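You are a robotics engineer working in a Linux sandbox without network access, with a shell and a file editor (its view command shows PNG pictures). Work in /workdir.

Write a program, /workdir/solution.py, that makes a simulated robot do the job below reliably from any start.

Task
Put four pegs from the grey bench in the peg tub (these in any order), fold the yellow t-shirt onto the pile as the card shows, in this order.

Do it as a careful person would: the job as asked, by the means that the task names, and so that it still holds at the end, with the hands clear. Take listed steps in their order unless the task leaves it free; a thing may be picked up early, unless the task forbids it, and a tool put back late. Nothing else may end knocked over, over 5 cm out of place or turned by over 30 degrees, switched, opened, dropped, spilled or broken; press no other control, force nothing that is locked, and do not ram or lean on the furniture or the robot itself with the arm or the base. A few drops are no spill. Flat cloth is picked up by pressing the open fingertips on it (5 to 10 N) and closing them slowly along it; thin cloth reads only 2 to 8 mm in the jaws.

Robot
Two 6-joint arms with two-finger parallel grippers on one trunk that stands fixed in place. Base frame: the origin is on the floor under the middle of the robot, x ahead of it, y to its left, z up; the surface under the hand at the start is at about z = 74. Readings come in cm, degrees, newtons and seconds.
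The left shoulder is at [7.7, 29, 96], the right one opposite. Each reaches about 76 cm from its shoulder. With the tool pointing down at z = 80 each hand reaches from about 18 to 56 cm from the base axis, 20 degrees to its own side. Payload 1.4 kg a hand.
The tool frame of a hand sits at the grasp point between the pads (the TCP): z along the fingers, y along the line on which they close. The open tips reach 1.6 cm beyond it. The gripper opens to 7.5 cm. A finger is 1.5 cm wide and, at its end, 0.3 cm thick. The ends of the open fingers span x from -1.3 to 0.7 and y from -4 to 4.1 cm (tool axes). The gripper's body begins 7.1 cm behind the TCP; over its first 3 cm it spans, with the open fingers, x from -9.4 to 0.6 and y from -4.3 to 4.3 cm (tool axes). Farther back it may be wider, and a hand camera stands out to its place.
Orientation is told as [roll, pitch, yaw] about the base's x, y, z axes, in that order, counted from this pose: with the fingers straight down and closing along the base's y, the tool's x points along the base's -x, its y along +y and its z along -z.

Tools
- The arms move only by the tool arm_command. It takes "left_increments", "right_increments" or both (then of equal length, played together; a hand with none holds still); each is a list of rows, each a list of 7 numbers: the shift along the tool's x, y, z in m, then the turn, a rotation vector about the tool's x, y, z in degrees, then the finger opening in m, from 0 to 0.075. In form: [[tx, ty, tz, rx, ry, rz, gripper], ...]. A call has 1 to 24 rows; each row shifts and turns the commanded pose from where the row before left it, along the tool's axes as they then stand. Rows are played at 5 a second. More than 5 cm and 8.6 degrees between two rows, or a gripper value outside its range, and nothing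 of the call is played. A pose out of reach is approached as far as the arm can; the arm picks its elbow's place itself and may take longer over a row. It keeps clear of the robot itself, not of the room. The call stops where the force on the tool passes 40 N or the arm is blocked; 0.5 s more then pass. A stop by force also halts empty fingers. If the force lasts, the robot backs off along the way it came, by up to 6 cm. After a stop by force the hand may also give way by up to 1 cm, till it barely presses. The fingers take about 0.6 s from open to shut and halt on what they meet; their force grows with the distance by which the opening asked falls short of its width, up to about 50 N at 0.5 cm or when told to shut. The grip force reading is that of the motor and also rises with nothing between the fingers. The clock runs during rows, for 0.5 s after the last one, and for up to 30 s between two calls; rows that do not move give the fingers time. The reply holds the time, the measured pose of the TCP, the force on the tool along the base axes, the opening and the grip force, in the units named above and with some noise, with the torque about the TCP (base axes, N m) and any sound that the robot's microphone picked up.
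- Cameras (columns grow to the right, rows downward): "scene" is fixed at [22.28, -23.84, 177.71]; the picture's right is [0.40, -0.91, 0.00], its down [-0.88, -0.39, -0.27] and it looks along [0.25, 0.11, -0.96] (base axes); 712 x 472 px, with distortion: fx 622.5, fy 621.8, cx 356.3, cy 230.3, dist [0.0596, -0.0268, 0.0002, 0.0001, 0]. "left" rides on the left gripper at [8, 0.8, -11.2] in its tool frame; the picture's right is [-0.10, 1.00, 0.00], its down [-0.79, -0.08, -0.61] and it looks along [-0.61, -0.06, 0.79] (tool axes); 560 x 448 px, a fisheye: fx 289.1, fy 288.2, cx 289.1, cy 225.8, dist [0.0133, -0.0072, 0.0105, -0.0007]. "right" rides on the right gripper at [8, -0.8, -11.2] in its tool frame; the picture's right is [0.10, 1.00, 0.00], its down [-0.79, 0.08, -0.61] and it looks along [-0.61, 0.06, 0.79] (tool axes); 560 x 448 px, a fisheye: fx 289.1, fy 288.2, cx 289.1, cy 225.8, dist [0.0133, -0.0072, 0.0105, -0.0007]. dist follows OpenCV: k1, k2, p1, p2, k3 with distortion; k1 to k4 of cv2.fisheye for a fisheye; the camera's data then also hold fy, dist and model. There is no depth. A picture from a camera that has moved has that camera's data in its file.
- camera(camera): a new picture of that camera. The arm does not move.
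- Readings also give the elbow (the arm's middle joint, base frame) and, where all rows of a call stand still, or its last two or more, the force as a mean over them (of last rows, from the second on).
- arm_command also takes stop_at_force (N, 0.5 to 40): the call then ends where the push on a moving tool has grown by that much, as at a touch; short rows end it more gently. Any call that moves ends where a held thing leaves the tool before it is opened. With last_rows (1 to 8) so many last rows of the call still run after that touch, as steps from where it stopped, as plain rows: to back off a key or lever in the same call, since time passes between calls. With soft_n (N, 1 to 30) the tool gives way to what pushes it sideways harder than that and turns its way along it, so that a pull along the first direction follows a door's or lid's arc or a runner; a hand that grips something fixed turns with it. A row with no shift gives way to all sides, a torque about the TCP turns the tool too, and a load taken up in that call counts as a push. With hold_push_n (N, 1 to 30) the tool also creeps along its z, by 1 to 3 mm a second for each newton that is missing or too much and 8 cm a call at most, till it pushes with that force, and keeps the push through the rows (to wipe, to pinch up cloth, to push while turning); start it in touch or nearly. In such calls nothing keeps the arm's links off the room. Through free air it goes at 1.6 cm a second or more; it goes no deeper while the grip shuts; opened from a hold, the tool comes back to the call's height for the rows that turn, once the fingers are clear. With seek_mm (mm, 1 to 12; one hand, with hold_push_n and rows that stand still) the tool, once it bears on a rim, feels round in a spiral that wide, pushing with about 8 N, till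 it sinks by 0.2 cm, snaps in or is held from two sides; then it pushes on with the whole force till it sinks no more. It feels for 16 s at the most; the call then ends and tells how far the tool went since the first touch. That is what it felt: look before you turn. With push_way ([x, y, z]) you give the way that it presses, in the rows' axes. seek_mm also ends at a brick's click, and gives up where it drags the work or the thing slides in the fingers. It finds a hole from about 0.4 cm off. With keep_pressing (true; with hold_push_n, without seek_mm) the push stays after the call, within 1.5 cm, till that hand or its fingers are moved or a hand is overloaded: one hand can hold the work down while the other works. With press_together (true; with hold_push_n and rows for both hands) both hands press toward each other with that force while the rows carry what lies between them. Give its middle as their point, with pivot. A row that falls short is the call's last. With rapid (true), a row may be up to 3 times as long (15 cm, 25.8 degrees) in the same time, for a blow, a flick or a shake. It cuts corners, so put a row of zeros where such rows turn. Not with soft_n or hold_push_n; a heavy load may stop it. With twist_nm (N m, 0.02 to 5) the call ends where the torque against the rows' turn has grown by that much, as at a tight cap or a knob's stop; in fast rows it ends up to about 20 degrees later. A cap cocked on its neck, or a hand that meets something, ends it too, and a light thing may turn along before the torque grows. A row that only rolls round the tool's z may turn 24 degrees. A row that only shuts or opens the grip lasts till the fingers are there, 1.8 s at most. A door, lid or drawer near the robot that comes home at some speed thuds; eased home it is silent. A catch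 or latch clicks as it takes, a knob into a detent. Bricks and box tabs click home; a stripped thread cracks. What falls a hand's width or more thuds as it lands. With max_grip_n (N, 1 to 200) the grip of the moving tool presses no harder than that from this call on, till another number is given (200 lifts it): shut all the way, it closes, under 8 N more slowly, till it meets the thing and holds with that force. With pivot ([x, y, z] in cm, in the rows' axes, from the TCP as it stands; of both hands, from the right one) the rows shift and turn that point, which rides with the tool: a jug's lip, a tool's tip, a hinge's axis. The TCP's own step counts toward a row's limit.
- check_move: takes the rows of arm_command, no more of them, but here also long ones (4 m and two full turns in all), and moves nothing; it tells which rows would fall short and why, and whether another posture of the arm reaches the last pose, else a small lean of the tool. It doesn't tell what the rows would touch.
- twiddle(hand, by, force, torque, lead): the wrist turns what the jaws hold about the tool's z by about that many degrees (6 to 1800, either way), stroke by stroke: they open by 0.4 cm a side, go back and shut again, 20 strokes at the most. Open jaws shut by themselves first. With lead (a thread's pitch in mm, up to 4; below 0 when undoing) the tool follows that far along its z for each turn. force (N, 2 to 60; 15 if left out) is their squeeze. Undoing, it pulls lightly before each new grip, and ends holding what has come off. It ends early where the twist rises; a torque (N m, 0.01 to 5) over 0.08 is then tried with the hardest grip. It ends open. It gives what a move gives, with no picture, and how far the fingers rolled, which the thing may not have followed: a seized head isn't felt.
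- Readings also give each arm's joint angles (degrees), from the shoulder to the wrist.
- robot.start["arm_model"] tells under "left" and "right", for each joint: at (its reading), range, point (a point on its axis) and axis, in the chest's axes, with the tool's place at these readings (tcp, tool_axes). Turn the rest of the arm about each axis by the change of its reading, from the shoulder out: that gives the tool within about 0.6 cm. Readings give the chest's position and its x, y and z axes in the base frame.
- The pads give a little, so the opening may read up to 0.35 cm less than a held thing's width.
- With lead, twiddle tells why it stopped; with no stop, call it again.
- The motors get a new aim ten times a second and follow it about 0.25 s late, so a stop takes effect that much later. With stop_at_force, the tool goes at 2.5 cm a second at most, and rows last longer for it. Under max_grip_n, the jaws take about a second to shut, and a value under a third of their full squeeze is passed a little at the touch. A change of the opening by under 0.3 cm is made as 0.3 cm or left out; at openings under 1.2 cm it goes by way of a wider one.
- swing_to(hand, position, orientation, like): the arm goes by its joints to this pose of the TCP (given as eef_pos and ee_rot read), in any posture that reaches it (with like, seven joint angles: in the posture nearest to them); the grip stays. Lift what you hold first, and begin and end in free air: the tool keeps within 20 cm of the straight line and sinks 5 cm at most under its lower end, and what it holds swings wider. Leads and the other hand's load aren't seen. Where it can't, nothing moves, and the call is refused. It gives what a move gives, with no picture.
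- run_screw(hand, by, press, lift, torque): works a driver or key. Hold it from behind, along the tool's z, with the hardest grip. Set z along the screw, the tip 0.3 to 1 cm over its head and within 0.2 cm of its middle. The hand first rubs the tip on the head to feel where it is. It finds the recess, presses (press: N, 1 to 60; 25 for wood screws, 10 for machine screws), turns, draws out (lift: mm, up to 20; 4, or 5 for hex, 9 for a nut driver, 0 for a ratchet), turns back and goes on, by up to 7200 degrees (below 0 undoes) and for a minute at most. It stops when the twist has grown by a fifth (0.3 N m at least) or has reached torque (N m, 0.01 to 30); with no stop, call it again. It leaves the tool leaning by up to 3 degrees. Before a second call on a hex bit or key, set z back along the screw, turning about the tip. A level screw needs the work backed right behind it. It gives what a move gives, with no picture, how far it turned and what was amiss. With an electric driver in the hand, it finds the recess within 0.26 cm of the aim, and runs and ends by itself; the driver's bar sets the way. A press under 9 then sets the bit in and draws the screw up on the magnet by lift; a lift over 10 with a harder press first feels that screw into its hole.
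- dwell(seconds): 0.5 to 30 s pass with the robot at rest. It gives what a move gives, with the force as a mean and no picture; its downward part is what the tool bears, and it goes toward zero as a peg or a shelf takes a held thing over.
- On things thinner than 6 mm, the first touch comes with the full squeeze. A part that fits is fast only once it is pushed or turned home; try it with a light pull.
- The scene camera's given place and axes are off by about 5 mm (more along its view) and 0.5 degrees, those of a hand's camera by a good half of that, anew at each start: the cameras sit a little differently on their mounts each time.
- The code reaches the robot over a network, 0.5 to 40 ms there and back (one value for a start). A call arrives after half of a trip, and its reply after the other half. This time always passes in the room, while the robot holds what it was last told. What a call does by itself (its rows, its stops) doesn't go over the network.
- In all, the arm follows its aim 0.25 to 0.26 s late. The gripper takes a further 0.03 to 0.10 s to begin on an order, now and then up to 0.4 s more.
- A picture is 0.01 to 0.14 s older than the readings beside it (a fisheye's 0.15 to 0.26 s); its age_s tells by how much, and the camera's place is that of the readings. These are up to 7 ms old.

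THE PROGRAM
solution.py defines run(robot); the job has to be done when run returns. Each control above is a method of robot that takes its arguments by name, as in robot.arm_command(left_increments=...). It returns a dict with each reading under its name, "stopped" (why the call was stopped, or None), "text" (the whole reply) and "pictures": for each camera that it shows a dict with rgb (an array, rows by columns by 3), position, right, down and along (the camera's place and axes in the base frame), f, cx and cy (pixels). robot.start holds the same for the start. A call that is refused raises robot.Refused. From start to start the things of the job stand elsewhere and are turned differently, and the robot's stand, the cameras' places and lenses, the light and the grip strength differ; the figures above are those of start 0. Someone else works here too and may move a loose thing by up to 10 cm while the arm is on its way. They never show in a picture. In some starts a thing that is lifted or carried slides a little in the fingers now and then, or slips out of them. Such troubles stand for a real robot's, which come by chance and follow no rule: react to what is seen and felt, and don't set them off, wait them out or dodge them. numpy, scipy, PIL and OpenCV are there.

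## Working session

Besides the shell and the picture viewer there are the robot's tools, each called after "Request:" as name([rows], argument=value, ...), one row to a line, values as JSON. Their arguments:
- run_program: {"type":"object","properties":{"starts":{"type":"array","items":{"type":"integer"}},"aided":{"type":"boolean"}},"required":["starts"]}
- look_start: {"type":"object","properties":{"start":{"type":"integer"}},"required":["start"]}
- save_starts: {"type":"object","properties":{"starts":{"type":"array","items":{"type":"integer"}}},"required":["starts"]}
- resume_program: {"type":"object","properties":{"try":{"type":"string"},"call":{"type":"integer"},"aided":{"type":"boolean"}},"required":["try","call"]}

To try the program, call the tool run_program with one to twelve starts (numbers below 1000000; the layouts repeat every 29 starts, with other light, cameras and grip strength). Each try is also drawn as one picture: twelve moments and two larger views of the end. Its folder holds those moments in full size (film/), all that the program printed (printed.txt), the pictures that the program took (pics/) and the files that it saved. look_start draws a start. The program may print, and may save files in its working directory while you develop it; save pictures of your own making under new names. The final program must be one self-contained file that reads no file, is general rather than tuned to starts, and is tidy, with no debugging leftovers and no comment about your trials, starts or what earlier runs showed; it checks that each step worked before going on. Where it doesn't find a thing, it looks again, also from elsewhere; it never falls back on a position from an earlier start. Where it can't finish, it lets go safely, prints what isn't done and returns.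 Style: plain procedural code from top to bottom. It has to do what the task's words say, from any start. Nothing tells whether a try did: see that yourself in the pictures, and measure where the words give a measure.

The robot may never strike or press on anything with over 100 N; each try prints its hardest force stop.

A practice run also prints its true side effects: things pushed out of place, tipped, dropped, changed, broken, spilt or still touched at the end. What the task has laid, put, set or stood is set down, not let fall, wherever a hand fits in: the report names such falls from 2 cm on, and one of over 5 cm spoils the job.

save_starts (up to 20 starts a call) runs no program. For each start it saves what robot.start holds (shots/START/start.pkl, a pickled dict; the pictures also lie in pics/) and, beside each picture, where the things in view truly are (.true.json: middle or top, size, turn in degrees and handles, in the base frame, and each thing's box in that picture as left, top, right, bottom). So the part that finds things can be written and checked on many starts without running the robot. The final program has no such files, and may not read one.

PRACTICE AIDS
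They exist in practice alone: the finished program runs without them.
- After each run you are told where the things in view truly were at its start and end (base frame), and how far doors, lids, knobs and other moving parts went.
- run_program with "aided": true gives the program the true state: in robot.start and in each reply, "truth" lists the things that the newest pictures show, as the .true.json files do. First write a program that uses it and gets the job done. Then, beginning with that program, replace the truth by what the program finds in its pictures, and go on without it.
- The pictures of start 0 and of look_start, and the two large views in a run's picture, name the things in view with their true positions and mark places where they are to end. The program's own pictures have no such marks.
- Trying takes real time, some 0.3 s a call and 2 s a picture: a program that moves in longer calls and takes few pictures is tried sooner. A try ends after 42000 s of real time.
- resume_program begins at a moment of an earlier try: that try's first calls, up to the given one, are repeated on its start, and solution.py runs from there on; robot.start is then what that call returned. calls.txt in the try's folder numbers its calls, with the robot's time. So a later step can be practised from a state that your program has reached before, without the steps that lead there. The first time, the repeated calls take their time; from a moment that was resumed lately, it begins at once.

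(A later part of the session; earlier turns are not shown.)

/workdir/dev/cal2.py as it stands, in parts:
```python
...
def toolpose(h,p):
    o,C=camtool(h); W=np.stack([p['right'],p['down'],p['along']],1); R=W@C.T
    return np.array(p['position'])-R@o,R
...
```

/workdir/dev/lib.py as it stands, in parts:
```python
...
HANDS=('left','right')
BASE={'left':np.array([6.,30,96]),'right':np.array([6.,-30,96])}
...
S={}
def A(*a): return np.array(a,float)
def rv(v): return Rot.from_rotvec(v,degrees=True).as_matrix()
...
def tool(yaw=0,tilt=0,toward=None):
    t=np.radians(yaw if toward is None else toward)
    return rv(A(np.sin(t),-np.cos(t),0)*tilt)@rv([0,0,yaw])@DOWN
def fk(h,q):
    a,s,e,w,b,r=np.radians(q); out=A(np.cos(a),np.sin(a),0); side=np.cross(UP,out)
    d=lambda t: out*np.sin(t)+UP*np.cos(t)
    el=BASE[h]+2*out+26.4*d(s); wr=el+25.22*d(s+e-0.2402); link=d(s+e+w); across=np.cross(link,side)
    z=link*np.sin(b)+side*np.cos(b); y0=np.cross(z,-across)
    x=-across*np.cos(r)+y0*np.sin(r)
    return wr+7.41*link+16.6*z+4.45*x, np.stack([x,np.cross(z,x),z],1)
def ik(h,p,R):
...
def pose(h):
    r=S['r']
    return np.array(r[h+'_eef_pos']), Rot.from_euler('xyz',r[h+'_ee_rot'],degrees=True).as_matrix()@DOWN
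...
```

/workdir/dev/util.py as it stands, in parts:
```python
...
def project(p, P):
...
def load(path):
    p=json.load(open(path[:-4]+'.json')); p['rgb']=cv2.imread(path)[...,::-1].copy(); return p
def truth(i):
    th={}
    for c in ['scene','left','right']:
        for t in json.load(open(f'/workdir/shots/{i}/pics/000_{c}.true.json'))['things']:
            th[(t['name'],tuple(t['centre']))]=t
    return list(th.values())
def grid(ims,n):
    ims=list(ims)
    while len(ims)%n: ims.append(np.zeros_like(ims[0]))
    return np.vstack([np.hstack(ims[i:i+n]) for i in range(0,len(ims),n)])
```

```bash
cd /workdir
python3 -c "
import cv2; print(cv2.__version__, hasattr(cv2,'SIFT_create'))"
cat > dev/cal4.py <<'E'
import sys,time; sys.path.insert(0,'dev')
exec(open('dev/cal2.py').read().split("N={")[0])
def rays(p,uv):
    a=(uv[:,0]-p['cx'])/p['f']; b=(uv[:,1]-p['cy'])/p['fy']; d=np.hypot(a,b)+1e-9; t=d.copy(); k=p['dist']
    for _ in range(5): t2=t*t; t=d/(1+t2*(k[0]+t2*(k[1]+t2*(k[2]+t2*k[3]))))
    return np.stack([np.sin(t)*a/d,np.sin(t)*b/d,np.cos(t)],1)
mask=np.zeros((448,560),np.uint8); cv2.circle(mask,(289,226),290,255,-1); cv2.fillPoly(mask,[np.array([[235,180],[375,180],[490,380],[490,448],[110,448],[130,350]])],0)
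sift=cv2.SIFT_create(600,contrastThreshold=0.015); bf=cv2.BFMatcher()
for st in [14,12,13,15,18,24,25,26,6,0,8]:
    t0=time.time(); V=[]
    for h in HANDS:
        D=[d for d in data if d[0]==st and d[1]==h]; last=None; sg=np.zeros(6)
        for k,d in enumerate(D):
            t,R=toolpose(h,d[3]); q=ik(h,t,R)
            if q is None: continue
            if k==1: last=ik(h,*{'left':(A(25,48,100),tool(35,10)),'right':(A(25,-48,100),tool(-35,10))}[h])
            if last is not None: sg=np.where(abs(q-last)>1,np.sign(q-last),sg)
            last=q
            if not k: continue
            g=cv2.imread(d[2],0); kp,de=sift.detectAndCompute(g,mask)
            V.append(dict(h=h,q=q,sg=sg.copy(),p=d[3],obs=d[4],r=rays(d[3],np.array([k.pt for k in kp])),de=de,f0=fk(h,q)))
    def poses(x):
        out=[]
        for v in V:
            y=x[:15] if v['h']=='left' else x[15:]; p=v['p']; W=np.stack([p['right'],p['down'],p['along']],1)
            t1,R1=fk(v['h'],v['q']+y[:6]-y[9:]*v['sg']); D=R1@v['f0'][1].T
            out.append((t1+D@(np.array(p['position'])-v['f0'][0]),D@W@rv(y[6:9])))
        return np.array([o[0] for o in out]),np.array([o[1] for o in out])
    I=[];J=[];a=[];b=[]
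    for i in range(len(V)):
        for j in range(i):
            m=[m for m,n in bf.knnMatch(V[i]['de'],V[j]['de'],k=2) if m.distance<0.7*n.distance]
            I+=[i]*len(m); J+=[j]*len(m); a+=[V[i]['r'][k.queryIdx] for k in m]; b+=[V[j]['r'][k.trainIdx] for k in m]
    I,J,a,b=map(np.array,(I,J,a,b))
    def epi(x):
        C,W=poses(x); u=np.einsum('nij,nj->ni',W[I],a); w=np.einsum('nij,nj->ni',W[J],b); t=C[I]-C[J]
        n1=np.cross(t,u); n2=np.cross(t,w)
        return 289*(n1*w).sum(1)/np.sqrt((n1**2).sum(1)+(n2**2).sum(1))
    pr=np.tile([2,2,2,2,2,2,.3,.3,.3,.3,.3,.3,.3,.3,.6],2); x0=np.tile([0]*9+[.3,.2,0,.1,.1,.6],2)*1.; x=x0.copy()
    for s in (12,4,1.5,0.7,0.7):
        for it in range(2):
            r=epi(x); w=1/(1+(r/s)**2); Jm=np.stack([(epi(x+0.01*e)-r)/0.01 for e in np.eye(30)],1)*w[:,None]/3
            x=x-np.linalg.solve(Jm.T@Jm+np.diag(pr**-2.),Jm.T@(r*w/3)+(x-x0)/pr**2)
    r=epi(x); out=[]
    for xx in (x*0,x):
        C,W=poses(xx); E={h:[] for h in HANDS}
        for v,c,w in zip(V,C,W):
            for P,uv in v['obs']:
                d=w@rays(v['p'],uv[None])[0]; E[v['h']].append((c+d*(75.2-c[2])/d[2]-P)[:2])
        out+=[f"{h[0]} {np.median(E[h],0).round(1)} {np.median(np.linalg.norm(E[h]-np.median(E[h],0),axis=1)):.2f}" for h in HANDS if E[h]]
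    print(st,len(r),(abs(r)<1).sum(),'|'.join(out),'t',round(time.time()-t0,1),'\n    ',x[:6].round(1),x[9:15].round(1),x[15:21].round(1),x[24:].round(1))
E
python3 dev/cal4.py
```

```text
4.12.0 True
14 2014 426 l [ 1.6 -2.1] 1.01|r [-1.1  1.2] 0.55|l [-1.5 -0.5] 0.38|r [-1.4 -1. ] 0.34 t 1.6 
     [0.8 0.  1.  2.7 1.3 0.6] [ 0.5  0.4  0.  -0.2  0.   0.7] [ 0.7 -0.4  1.   1.5  2.   1.2] [0.4 0.1 0.1 0.2 0.  0.4]
12 2861 1291 l [ 0.4 -0.3] 0.49|r [-0.3 -1.4] 0.51|l [-0.6  0.6] 0.67|r [-0.5 -0.4] 0.40 t 1.6 
     [1.8 1.2 0.3 0.2 2.2 0.6] [0.3 0.1 0.1 0.  0.  1. ] [ 0.5  0.9 -0.4 -0.8 -1.  -0.7] [ 0.3  0.  -0.1  0.4  0.4  0.5]
13 2989 1448 l [0.5 0.1] 0.50|r [0.1 0.5] 0.28|l [-0.7 -0.1] 0.38|r [-0.5 -0.3] 0.25 t 1.5 
     [ 0.6 -0.5  0.2  1.1  1.7  0.2] [0.3 0.2 0.1 0.1 0.2 1. ] [ 0.3  0.2  0.3  0.5  0.  -0.3] [ 0.3 -0.1 -0.   0.1  0.2  0.5]
15 3594 1826 l [-0.4  1. ] 0.37|r [-1.1 -1.8] 0.47|l [ 1.6 -0.2] 0.52|r [1.5 1.1] 0.66 t 1.7 
     [ 0.8 -0.7 -1.5 -0.5  0.9  0.4] [0.1 0.1 0.1 0.  0.1 0.8] [ 0.6 -1.5 -1.  -1.7  0.8 -0. ] [ 0.4 -0.   0.   0.3  0.2  0.5]
18 2109 657 l [-0.5  0.8] 0.70|r [0.3 0.8] 0.61|l [-1.4 -0.4] 0.59|r [-0.9 -1. ] 0.51 t 1.6 
     [ 0.8 -0.2  0.   0.5  2.8 -1.1] [ 0.3  0.2  0.  -0.  -0.   1. ] [-0.5 -0.6  0.9  1.7 -0.3  3.6] [ 0.3 -0.  -0.1  0.2  0.3  0.5]
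24 2543 645 l [ 0.7 -2. ] 0.69|r [ 0. -0.] 0.40|l [-1.4 -0.1] 0.36|r [-1.1 -1.3] 0.91 t 1.5 
     [ 1.   0.9  0.8  1.4 -0.3 -1.5] [ 0.3  0.3  0.1 -0.1  0.1  0.8] [ 0.7 -0.   1.1  0.5  0.8  1.1] [ 0.4  0.1 -0.2  0.3  0.1  1. ]
25 2257 793 l [ 0.7 -0.1] 0.65|r [-0.1  0.1] 0.76|l [-0.3  0.1] 0.44|r [-0.4 -0.4] 0.93 t 1.4 
     [ 2.1  0.9  0.3  0.1  2.4 -0.3] [0.3 0.1 0.  0.  0.  0.7] [-0.9  0.3  1.3 -1.2 -1.3  0.4] [0.4 0.1 0.2 0.4 0.1 1.8]
26 1575 335 l [ 1.1 -0.9] 0.56|r [0.7 0.8] 0.31|l [-1.2  0.8] 0.45|r [-1.2 -0.1] 0.51 t 1.4 
     [ 1.1  0.3  1.   1.8 -0.2  0.7] [ 0.2  0.3  0.  -0.1  0.2  0.8] [ 0.1  0.4  0.6  0.7 -1.6 -1.3] [0.2 0.1 0.1 0.2 0.2 0.6]
6 1449 153 l [ 1.7 -0.1] 0.72|l [-0.   0.2] 0.57 t 1.4 
     [-0.3  0.6  1.1  0.5 -0.3  1.9] [ 0.2  0.3  0.1 -0.1  0.1  0.7] [-1.2 -0.6  0.8  2.2  0.4 -1.5] [ 0.1  0.3 -0.1  0.1  0.2  0.2]
0 2889 1091 l [-1.2  0.9] 0.67|r [-0.9 -2.1] 0.98|l [1.3 1.3] 0.59|r [1.3 0.4] 1.07 t 1.5 
     [ 2.3  0.8 -0.7 -1.9 -0.3 -1.2] [0.4 0.1 0.  0.1 0.  0.9] [-0.4  0.7 -1.7 -2.5  0.1  0.9] [ 0.3  0.1 -0.4  0.4  0.2  0.4]
8 2462 863 l [ 0.4 -0.1] 0.45|r [-0.3  1.1] 0.79|l [-0.7 -0.6] 0.44|r [-0.6 -0.9] 0.41 t 1.5 
     [ 0.1 -0.2  0.3  0.8  1.8  0.5] [ 0.5  0.1  0.  -0.1  0.1  0.9] [-0.5 -0.   0.2  1.5  0.4 -3.1] [ 0.1  0.1 -0.1  0.2  0.   0.4]
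```

```bash
cd /workdir && python3 - <<'E'
import sys,glob; sys.path.insert(0,'dev')
from util import *
mask=np.zeros((448,560),np.uint8); cv2.circle(mask,(289,226),290,255,-1); cv2.fillPoly(mask,[np.array([[235,180],[375,180],[490,380],[490,448],[110,448],[130,350]])],0)
sift=cv2.SIFT_create(600,contrastThreshold=0.015); ims=[]
fs=[f for f in sorted(glob.glob('runs/007_start26/pics/*.png')) if 'scene' not in f][2:18]
for f in [fs[i] for i in (0,2,3,5,8,10,12,14)]:
    g=cv2.imread(f); kp=sift.detect(cv2.cvtColor(g,6),mask)
    for k in kp: cv2.circle(g,tuple(map(int,k.pt)),2,(255,0,255),-1)
    cv2.drawContours(g,cv2.findContours(mask,0,1)[0],-1,(0,255,0),1); ims.append(cv2.resize(g,None,fx=.85,fy=.85)); print(len(kp),json.load(open(f[:-4]+'.json')).get('age_s'))
cv2.imwrite('tmp/s.png',grid(ims,4))
E
```

```text
309 0.197
287 0.211
333 0.195
248 0.205
230 0.174
230 0.178
397 0.169
287 0.167
```

View /workdir/tmp/s.png

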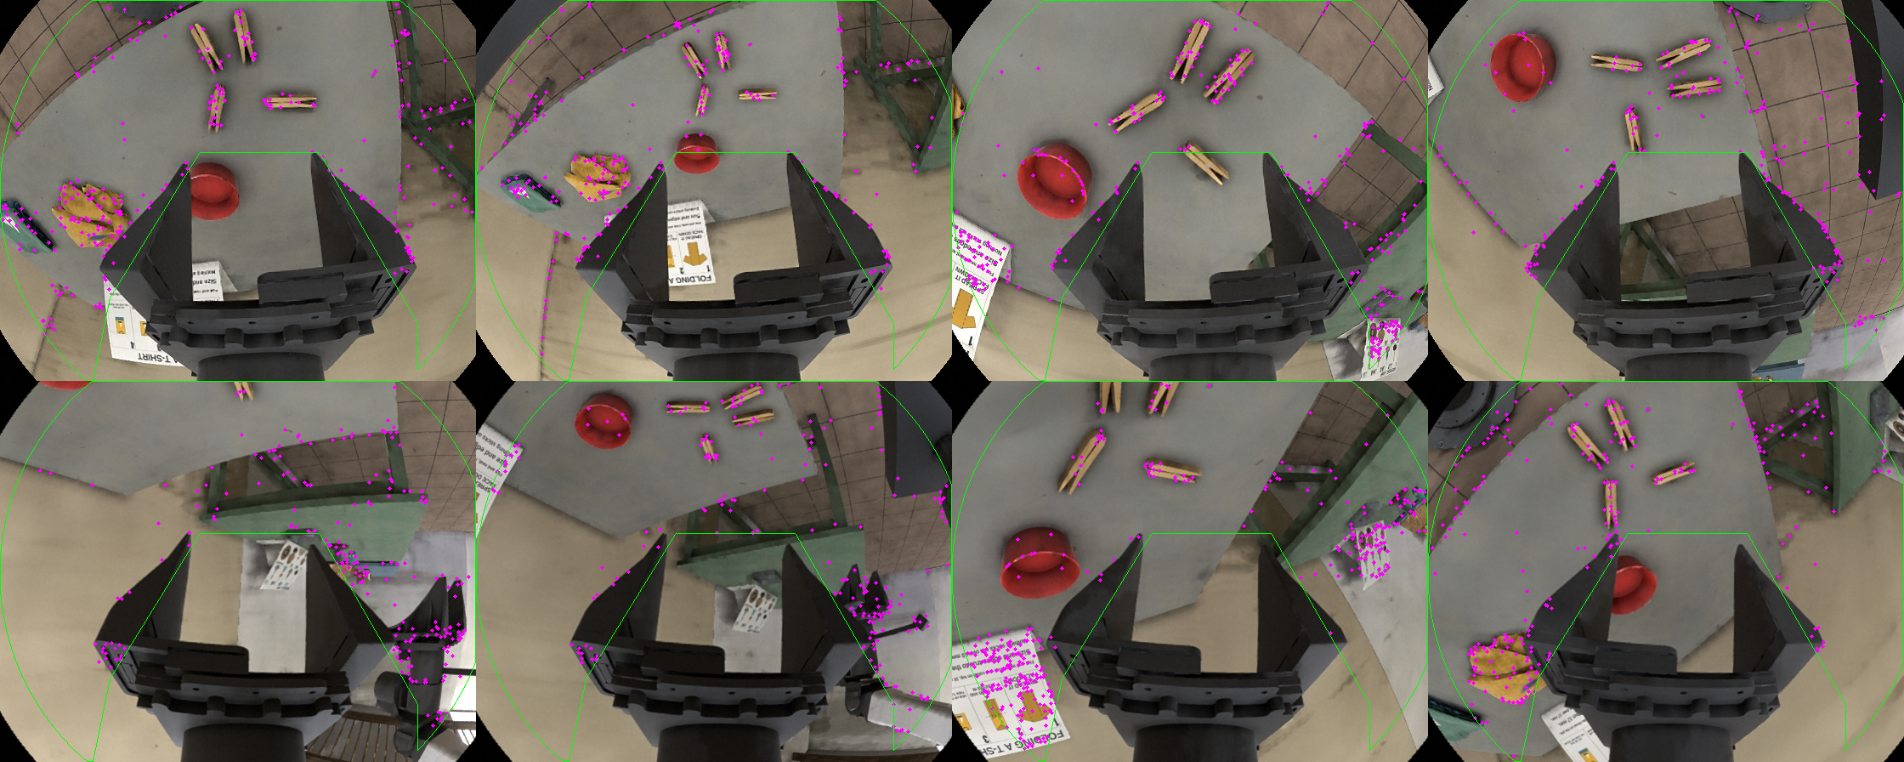

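```bash
cd /workdir && python3 - <<'E'
s=open('dev/cal4.py').read()
s=s.replace("[[235,180],[375,180],[490,380],[490,448],[110,448],[130,350]]","[[205,170],[390,165],[505,305],[480,448],[110,448],[95,315]]")
s=s.replace("    def epi(x):","""    PI=[];PJ=[];pa=[];pb=[]
    for i in range(len(V)):
        for j in range(i):
            for P,u in V[i]['obs']:
                for Q,w in V[j]['obs']:
                    if (P==Q).all(): PI.append(i); PJ.append(j); pa.append(rays(V[i]['p'],u[None])[0]); pb.append(rays(V[j]['p'],w[None])[0])
    PI,PJ,pa,pb=map(np.array,(PI,PJ,pa,pb))
    def epi(x):""")
s=s.replace("        return 289*(n1*w).sum(1)/np.sqrt((n1**2).sum(1)+(n2**2).sum(1))","""        e=289*(n1*w).sum(1)/np.sqrt((n1**2).sum(1)+(n2**2).sum(1))
        def hit(I,a):
            u=np.einsum('nij,nj->ni',W[I],a); return (C[I]+u*((75.3-C[I,2])/u[:,2])[:,None])[:,:2]
        g=3*(hit(PI,pa)-hit(PJ,pb)).ravel()
        return {'e':e,'g':g,'b':np.concatenate([e,g])}[sys.argv[1]]""")
s=s.replace(""",'\\n    ',x[:6].round(1),x[9:15].round(1),x[15:21].round(1),x[24:].round(1))""",")")
open('dev/cal4.py','w').write(s)
E
for m in e g b; do echo $m; python3 dev/cal4.py $m | sed 's/ l .*|l / l /'; done
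```

```text
e
14 1606 429 l [-1.4 -0.8] 0.44|r [-1.3 -1. ] 0.42 t 1.6
12 2461 1263 l [-0.6  0.6] 0.62|r [-0.5 -0.3] 0.40 t 1.6
13 2439 1319 l [-0.6 -0.2] 0.38|r [-0.3 -0.5] 0.25 t 1.7
15 2998 1734 l [ 1.6 -0.3] 0.53|r [1.4 1. ] 0.66 t 1.5
18 1767 656 l [-1.1 -0.3] 0.53|r [-0.6 -0.9] 0.43 t 1.4
24 2003 564 l [-0.5 -0.1] 0.24|r [-0.4 -0.6] 0.86 t 1.4
25 1857 649 l [-0.1  0.3] 0.43|r [-0.1 -0.2] 0.85 t 1.3
26 1340 349 l [-1.3  0.8] 0.47|r [-1.2 -0.1] 0.53 t 1.3
6 947 120 l [-2.1  0.3] 0.60 t 1.2
0 2530 1045 l [1.1 1.3] 0.65|r [1.1 0.2] 1.02 t 1.4
8 2047 821 l [-0.7 -0.6] 0.42|r [-0.5 -0.9] 0.38 t 1.4
g
14 572 417 l [-1.  -0.3] 0.26|r [-1.  -0.2] 0.19 t 1.4
12 732 500 l [0.4 0.2] 0.25|r [0.4 0.3] 0.24 t 1.4
13 792 667 l [-0.2  0.1] 0.29|r [-0.2  0.1] 0.23 t 1.4
15 592 467 l [ 0.4 -0.3] 0.22|r [ 0.4 -0.2] 0.23 t 1.4
18 590 410 l [ 0.3 -0.3] 0.33|r [ 0.4 -0.1] 0.26 t 1.4
24 784 551 l [-0.6  0.2] 0.17|r [-0.5  0.3] 0.42 t 1.5
25 568 398 l [-0.4 -0.6] 0.32|r [-0.4 -0.7] 0.63 t 1.4
26 704 526 l [-0.2  0.5] 0.30|r [-0.2  0.6] 0.21 t 1.3
6 148 126 l [-0.8 -0.5] 0.19 t 1.3
0 730 344 l [ 1.1 -0.1] 0.25|r [ 1.2 -0.1] 0.38 t 1.5
8 656 478 l [-0.5 -0.7] 0.25|r [-0.5 -0.6] 0.42 t 1.5
b
14 2178 874 l [-1.5 -0.7] 0.30|r [-1.4 -0.6] 0.21 t 1.5
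12 3193 1783 l [-0.1  0.7] 0.35|r [-0.1  0.7] 0.29 t 1.5
13 3231 1969 l [-0.2 -0. ] 0.33|r [-0.2  0. ] 0.23 t 1.4
15 3590 2175 l [ 0.3 -0.1] 0.29|r [0.2 0.2] 0.30 t 1.4
18 2357 1125 l [ 0.  -0.8] 0.31|r [ 0.1 -0.8] 0.21 t 1.4
24 2787 987 l [-0.7  0.4] 0.20|r [-0.6  0.4] 0.47 t 1.3
25 2425 1039 l [0.3 0.2] 0.19|r [0.3 0.2] 0.44 t 1.3
26 2044 876 l [-0.6  0.9] 0.34|r [-0.5  1. ] 0.26 t 1.3
6 1095 246 l [-1.5  0.3] 0.22 t 1.2
0 3260 1229 l [1.3 1.3] 0.41|r [1.3 1.1] 0.98 t 1.5
8 2703 1302 l [-0.8 -0.8] 0.26|r [-0.7 -0.7] 0.37 t 1.4
```

```bash
cd /workdir && python3 - <<'E'
import sys; sys.path.insert(0,'dev')
from util import *
from lib import *
for i in range(29):
    T=truth(i); g=lambda n:[np.array(t['centre'][:2]) for t in T if t['name']==n]
    tub=g('peg tub')[0]; d=lambda p,h:int(round(np.linalg.norm(p-BASE[h][:2])))
    print(i,'tub',tub.round().astype(int),d(tub,'left'),d(tub,'right'),'pegs',' '.join(f"{d(p,'left')}/{d(p,'right')}" for p in g('peg')),'heap',d(g('yellow t-shirt')[0],'right'))
E
```

```text
0 tub [60  7] 58 65 pegs 48/43 38/45 41/58 33/49 heap 47
1 tub [ 53 -13] 63 50 pegs 73/66 44/45 51/32 49/55 heap 51
2 tub [55  8] 54 62 pegs 45/34 31/50 39/39 42/52 heap 44
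3 tub [60 28] 54 79 pegs 30/71 36/55 38/51 53/61 heap 49
4 tub [ 61 -28] 80 55 pegs 66/44 62/48 66/57 69/35 heap 34
5 tub [67  2] 67 69 pegs 41/61 52/55 44/44 51/62 heap 59
6 tub [69 16] 64 78 pegs 34/62 28/68 45/80 48/58 heap 55
7 tub [45 29] 39 71 pegs 18/55 19/66 36/51 39/44 heap 42
8 tub [47 24] 42 68 pegs 31/53 25/58 36/46 47/57 heap 42
9 tub [ 35 -13] 52 34 pegs 47/44 37/61 39/39 50/62 heap 39
10 tub [38 17] 35 57 pegs 34/45 48/39 46/50 20/52 heap 38
11 tub [55 13] 52 65 pegs 35/70 37/58 22/66 27/54 heap 45
12 tub [68  4] 68 71 pegs 48/44 57/45 43/52 42/60 heap 47
13 tub [53 20] 48 69 pegs 50/51 35/63 25/58 29/46 heap 46
14 tub [63 18] 59 74 pegs 35/44 23/59 37/56 51/57 heap 40
15 tub [61 19] 56 74 pegs 45/49 38/64 57/51 41/61 heap 49
16 tub [ 62 -24] 78 56 pegs 59/47 64/31 61/43 56/35 heap 32
17 tub [49 -4] 55 50 pegs 56/71 33/50 45/57 42/65 heap 46
18 tub [59 19] 54 72 pegs 38/65 34/59 43/44 41/74 heap 55
19 tub [49  1] 52 53 pegs 46/67 33/63 30/53 37/48 heap 44
20 tub [56  3] 57 60 pegs 52/80 41/56 48/69 32/68 heap 48
21 tub [44  3] 47 50 pegs 70/55 61/33 34/40 43/31 heap 38
22 tub [42  1] 46 48 pegs 31/47 44/32 34/60 52/58 heap 49
23 tub [44 16] 41 60 pegs 57/56 25/59 33/48 36/67 heap 42
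24 tub [56 18] 52 70 pegs 41/60 35/66 43/52 35/54 heap 51
25 tub [64 15] 60 73 pegs 36/58 48/50 28/64 44/57 heap 48
26 tub [61  7] 60 66 pegs 33/62 34/57 44/71 44/61 heap 52
27 tub [ 65 -31] 85 59 pegs 67/36 77/43 58/37 60/44 heap 32
28 tub [55 43] 50 88 pegs 49/72 36/60 37/82 32/71 heap 60
```

View /workdir/tmp/lay1.png

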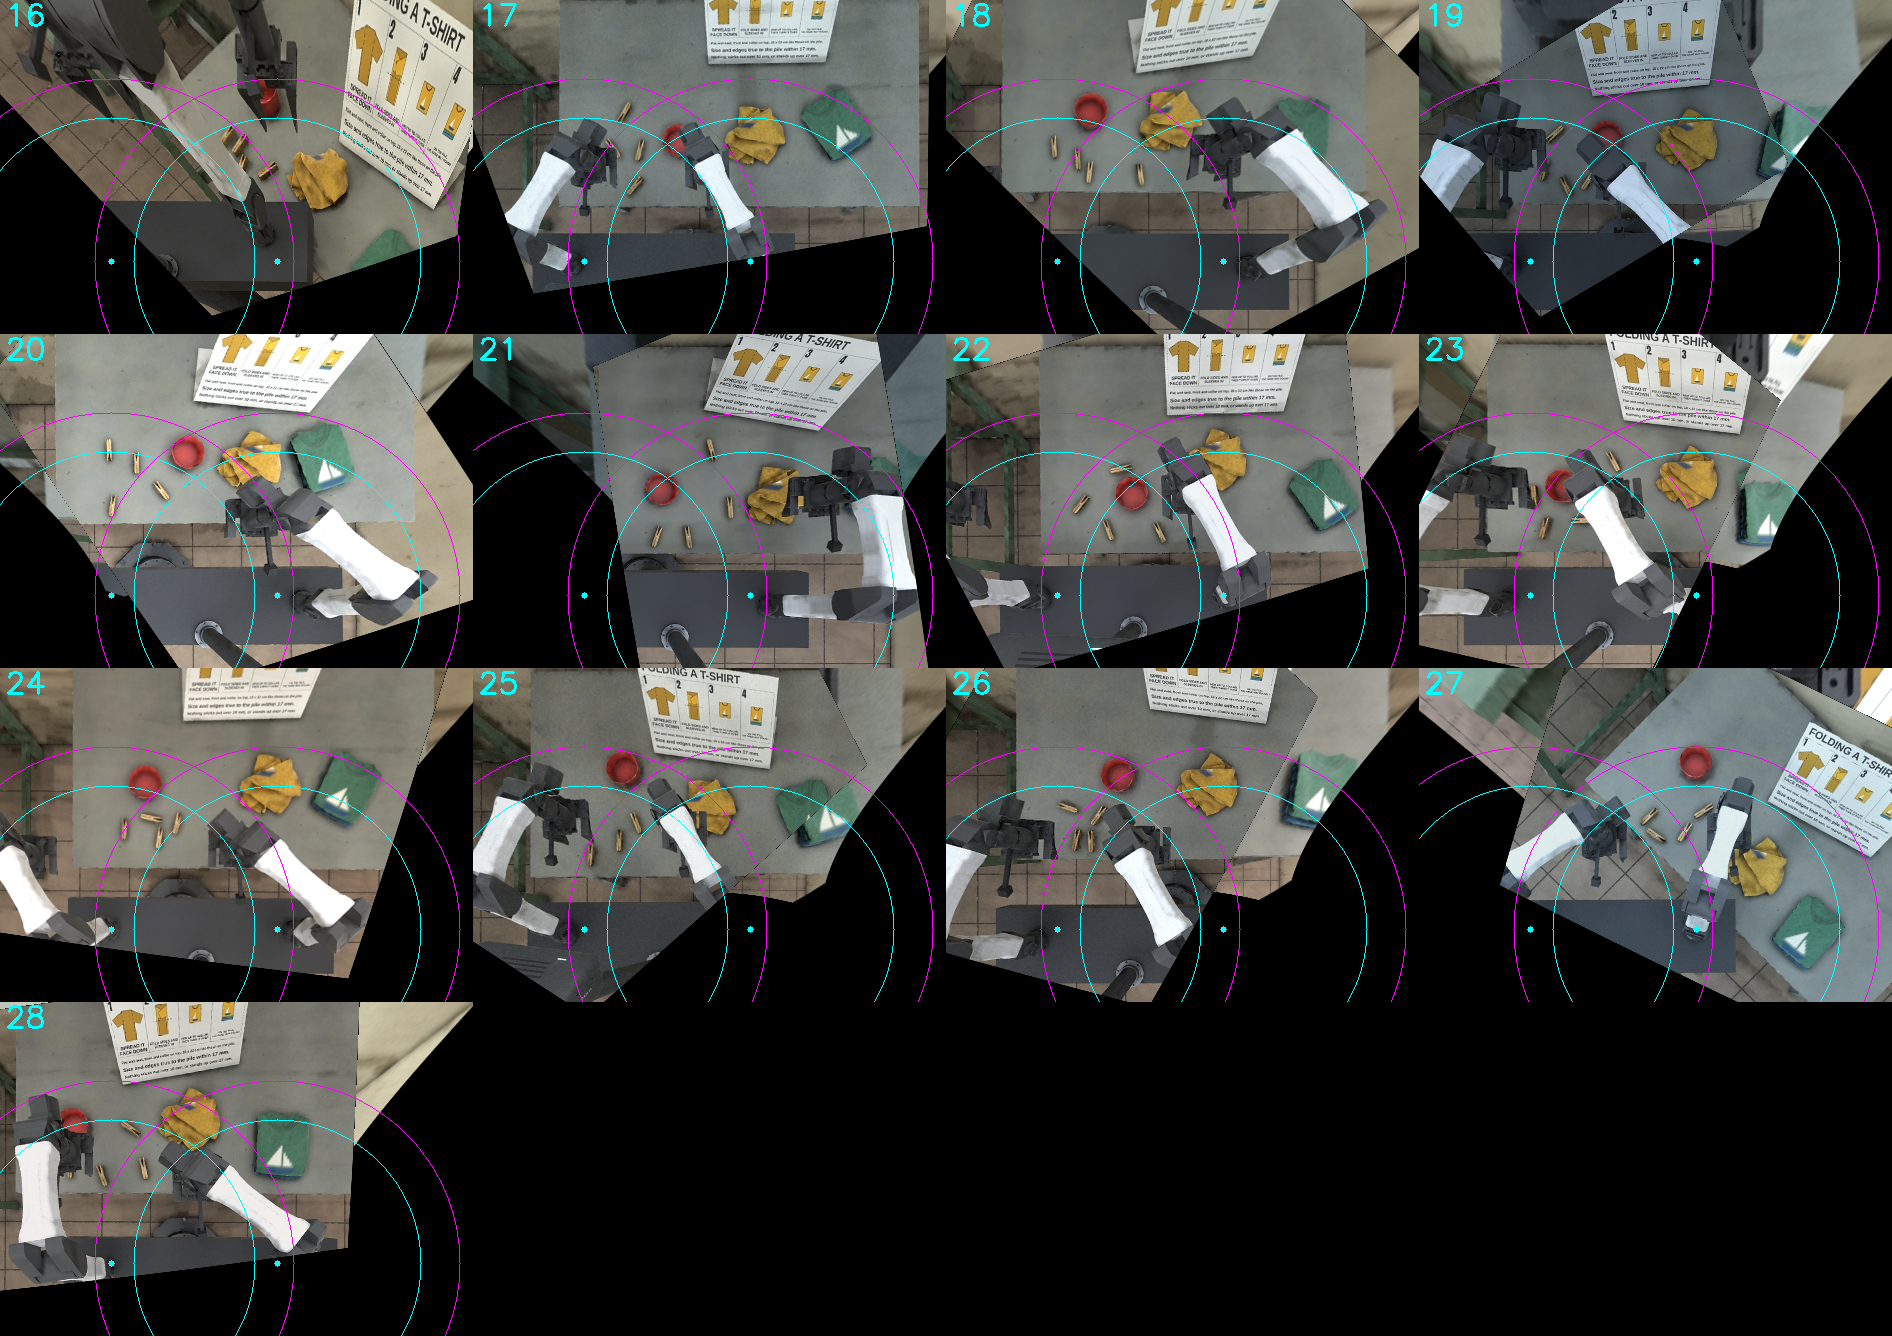

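```bash
cd /workdir && ls runs/008_start2/film runs/008_start2/pics | tr '\n' ' '; sed -n 15,40p runs/008_start2/calls.txt | tr '\n' ';'; python3 - <<'E'
import glob,cv2,sys; sys.path.insert(0,'dev')
from util import *
fs=sorted(glob.glob('runs/008_start2/film/*'))[:4]
cv2.imwrite('tmp/s.png',grid([cv2.resize(cv2.imread(f),(712,472)) for f in fs],2))
E
```

```text
runs/008_start2/film: 00_0s.png 01_18s.png 02_34s.png 03_56s.png 04_72s.png 05_86s.png 06_95s.png 07_114s.png 08_132s.png 09_147s.png 10_169s.png 11_182s.png  runs/008_start2/pics: 000_left.json 000_left.png 000_right.json 000_right.png 000_scene.json 000_scene.png 038_scene.json 038_scene.png 040_right.json 040_right.png 051_scene.json 051_scene.png 053_right.json 053_right.png 064_scene.json 064_scene.png 066_right.json 066_right.png 077_scene.json 077_scene.png 079_left.json 079_left.png 080_right.json 080_right.png 092_scene.json 092_scene.png 098_scene.json 098_scene.png 101_left.json 101_left.png 102_right.json 102_right.png 118_scene.json 118_scene.png 124_scene.json 124_scene.png 15 23.3 s arm_command;16 24.0 s arm_command;17 24.9 s arm_command;18 27.6 s arm_command;19 28.7 s arm_command;20 34.2 s arm_command;21 35.2 s arm_command;22 36.5 s arm_command;23 37.2 s arm_command;24 42.7 s arm_command;25 44.7 s arm_command;26 45.6 s arm_command;27 51.1 s arm_command;28 52.0 s arm_command;29 55.9 s arm_command;30 55.9 s camera;31 58.9 s arm_command;32 58.9 s camera;33 59.8 s arm_command;34 61.8 s arm_command;35 67.1 s arm_command;36 70.6 s arm_command;37 71.5 s arm_command;38 72.4 s arm_command;39 74.3 s arm_command;40 74.3 s camera;
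```

View /workdir/tmp/s.png

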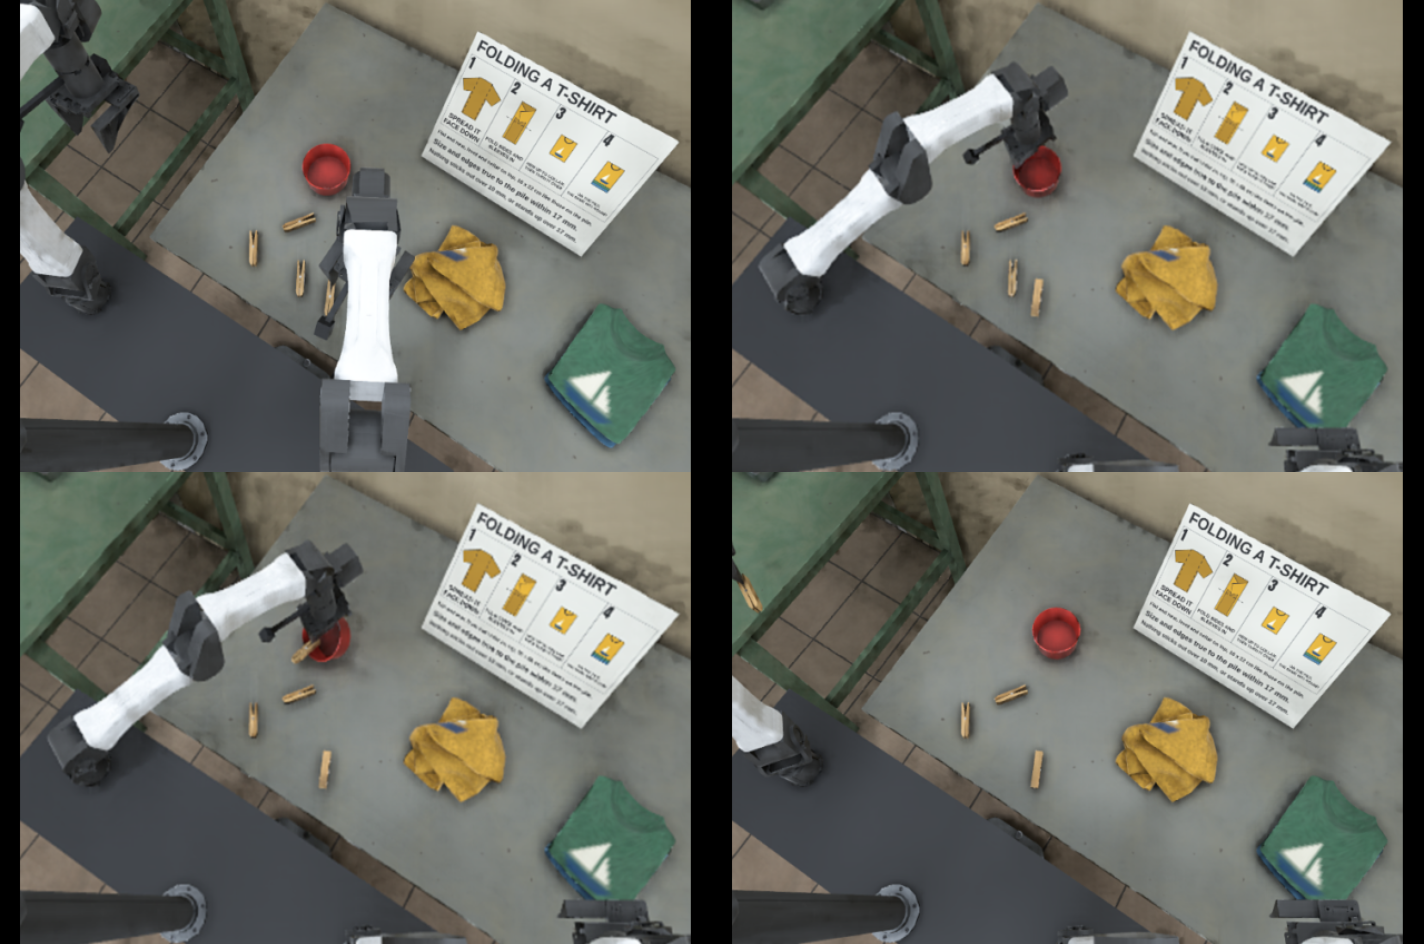

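```bash
cd /workdir && python3 - <<'E'
import glob,cv2,sys; sys.path.insert(0,'dev')
from util import *
fs=[f for f in sorted(glob.glob('runs/007_start2/pics/*left.png'))][1:13]
P=np.array([t['centre'] for t in truth(2) if t['name'] in('peg','peg tub')]); ims=[]
for f in fs:
    p=load(f); o=p['rgb'][...,::-1].copy()
    for u in project(p,P): cv2.circle(o,tuple(u.astype(int)),4,(255,0,255),-1)
    ims.append(cv2.resize(o[:340],None,fx=.8,fy=.8))
cv2.imwrite('tmp/s.png',grid(ims,4))
E
grep touch runs/007_start2/printed.txt | cut -c1-70
```

```text
touch left [38.4   9.84 75.6 ] tilt 0 F [5.0, -3.6, 5.8] err [-0.  -0.
touch left [38.19  9.81 75.96] tilt 0 F [-1.0, 2.2, 11.8] err [ 0.9 -0
touch left [44.71 -0.09 75.97] tilt 4 F [-9.6, 6.1, 5.7] err [ 0.1 -0.
touch left [45.33 -0.26 75.48] tilt 0 F [7.2, -5.7, -2.5] err [ 7.6 -9
touch right [38.1   4.77 75.68] tilt 0 F [5.6, 7.5, 13.3] err [-0.1  0
touch right [38.28  4.65 75.66] tilt 0 F [0.0, 0.3, 12.0] err [-0.2  0
touch right [46.14  2.75 75.68] tilt 10 F [-6.4, -4.9, 13.1] err [-0.3
touch right [46.26  2.49 76.78] tilt 2 F [-5.8, -0.7, 24.2] err [-0.3 
```

View /workdir/tmp/s.png

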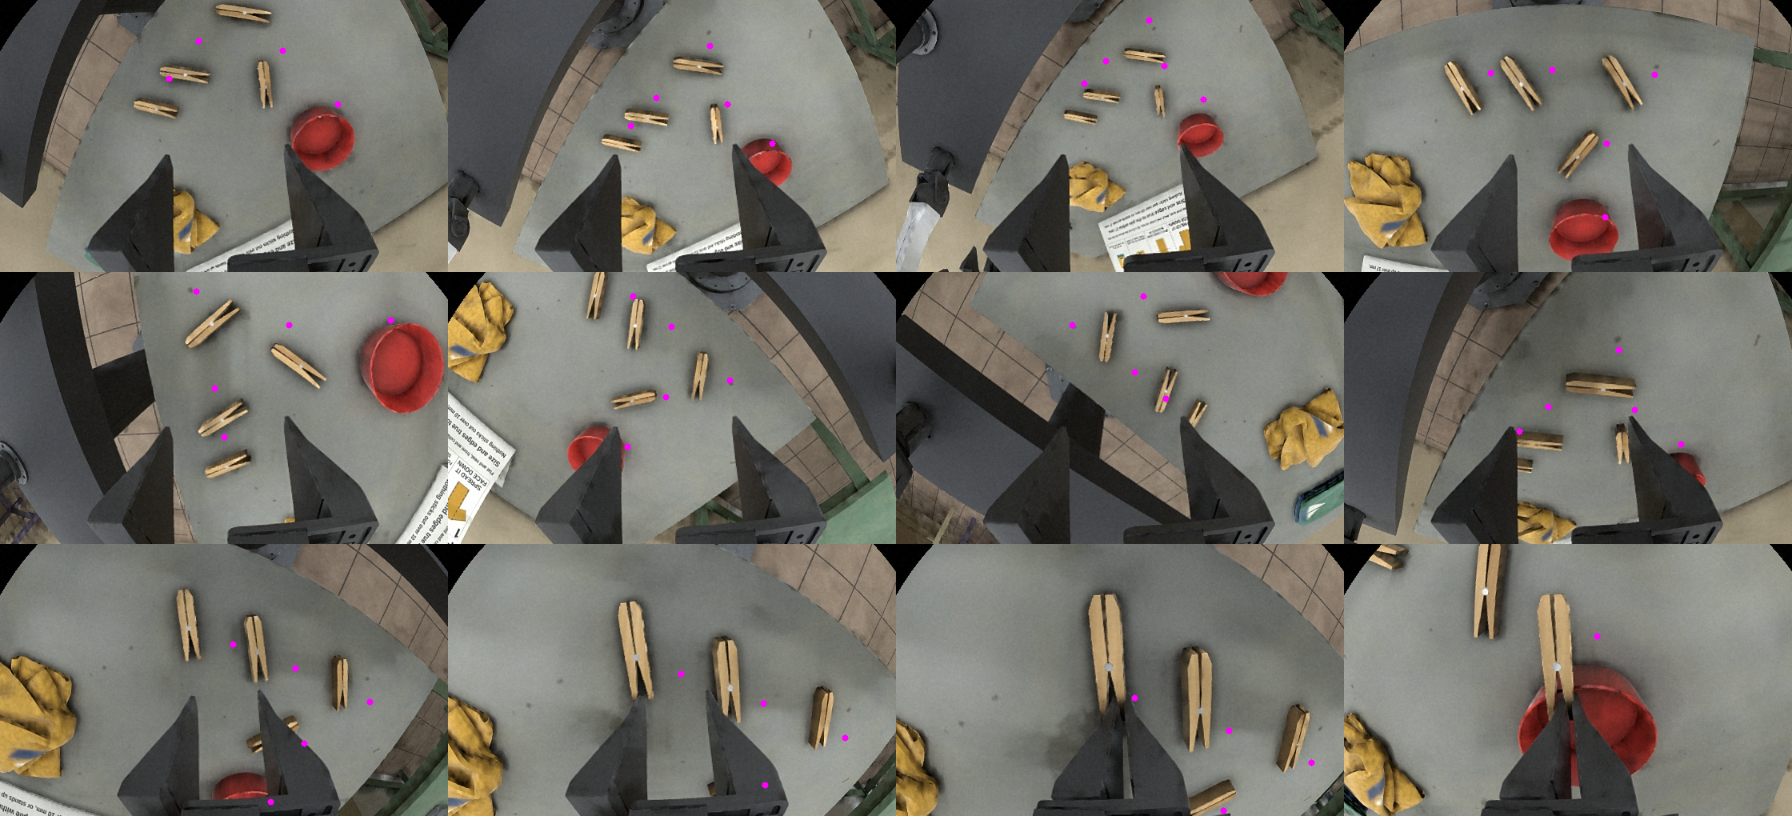

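```bash
cd /workdir
python3 - <<'E'
import pickle,glob,sys,numpy as np; sys.path.insert(0,'dev')
from lib import *
s=pickle.load(open('shots/0/start.pkl','rb')); print(s.keys()); print(s['arm_model']['right'])
err=[]
for d in sorted(glob.glob('shots/*')):
    s=pickle.load(open(d+'/start.pkl','rb')); S['r']=s; row=list(s['chest position'])
    for h in HANDS:
        q=ik(h,*pose(h)); row+=list(q-np.array(s[h+'_joint angles'])*[-1,1,1,1,1,1,1][0:1][0]*0) if False else []
        m=s['arm_model'][h]; j=m['joints'] if 'joints' in m else None
        row+=list(j[0]['point'])+list(j[1]['point'][2:]) if j else []
    err.append(row)
print(np.min(err,0),np.max(err,0))
print({round(t['foot_top_z'][0],1) for d in glob.glob('shots/*') for t in __import__('util').truth(d.split('/')[-1]) if t['name']=='peg'})
E
```

```text
dict_keys(['stopped', 'text', 'time', 'left_eef_pos', 'left_ee_rot', 'left_wrist_force', 'left_ft_torque', 'left_width', 'left_gripper_force', 'left_joint angles', 'left_elbow', 'right_eef_pos', 'right_ee_rot', 'right_wrist_force', 'right_ft_torque', 'right_width', 'right_gripper_force', 'right_joint angles', 'right_elbow', 'chest position', 'chest axes', 'pictures', 'arm_model'])
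{'at': [17.3, 14.97, 0.0, 89.25, 76.09, 89.71, 17.03], 'range': [[-148.0, 173.0], [-88.0, 118.0], [0.0, 0.0], [2.0, 175.0], [-88.0, 88.0], [2.0, 178.0], [-118.0, 118.0]], 'point': [[6.0, -30.0, -4.09], [7.91, -29.4, 0.0], [7.91, -29.4, 0.0], [14.42, -27.37, 25.5], [38.5, -19.87, 25.3], [42.24, -18.71, 17.88], [38.44, -19.88, 14.37]], 'axis': [[0.0, 0.0, 1.0], [-0.2974, 0.9548, 0.0], [0.0, 0.0, 0.0], [-0.2974, 0.9548, 0.0], [-0.2974, 0.9548, 0.0], [-0.9548, -0.2974, 0.0055], [-0.0068, 0.0031, -1.0]], 'slides': [False, False, False, False, False, False, False], 'tcp': [33.95, -19.86, 1.3], 'tool_axes': [[-1.0, -0.0047, 0.0067], [-0.0047, 1.0, 0.0031], [-0.0068, 0.0031, -1.0]]}
[-3.000e-02 -3.000e-02  9.598e+01] [2.000e-02 2.000e-02 9.602e+01]
{74.0}
```

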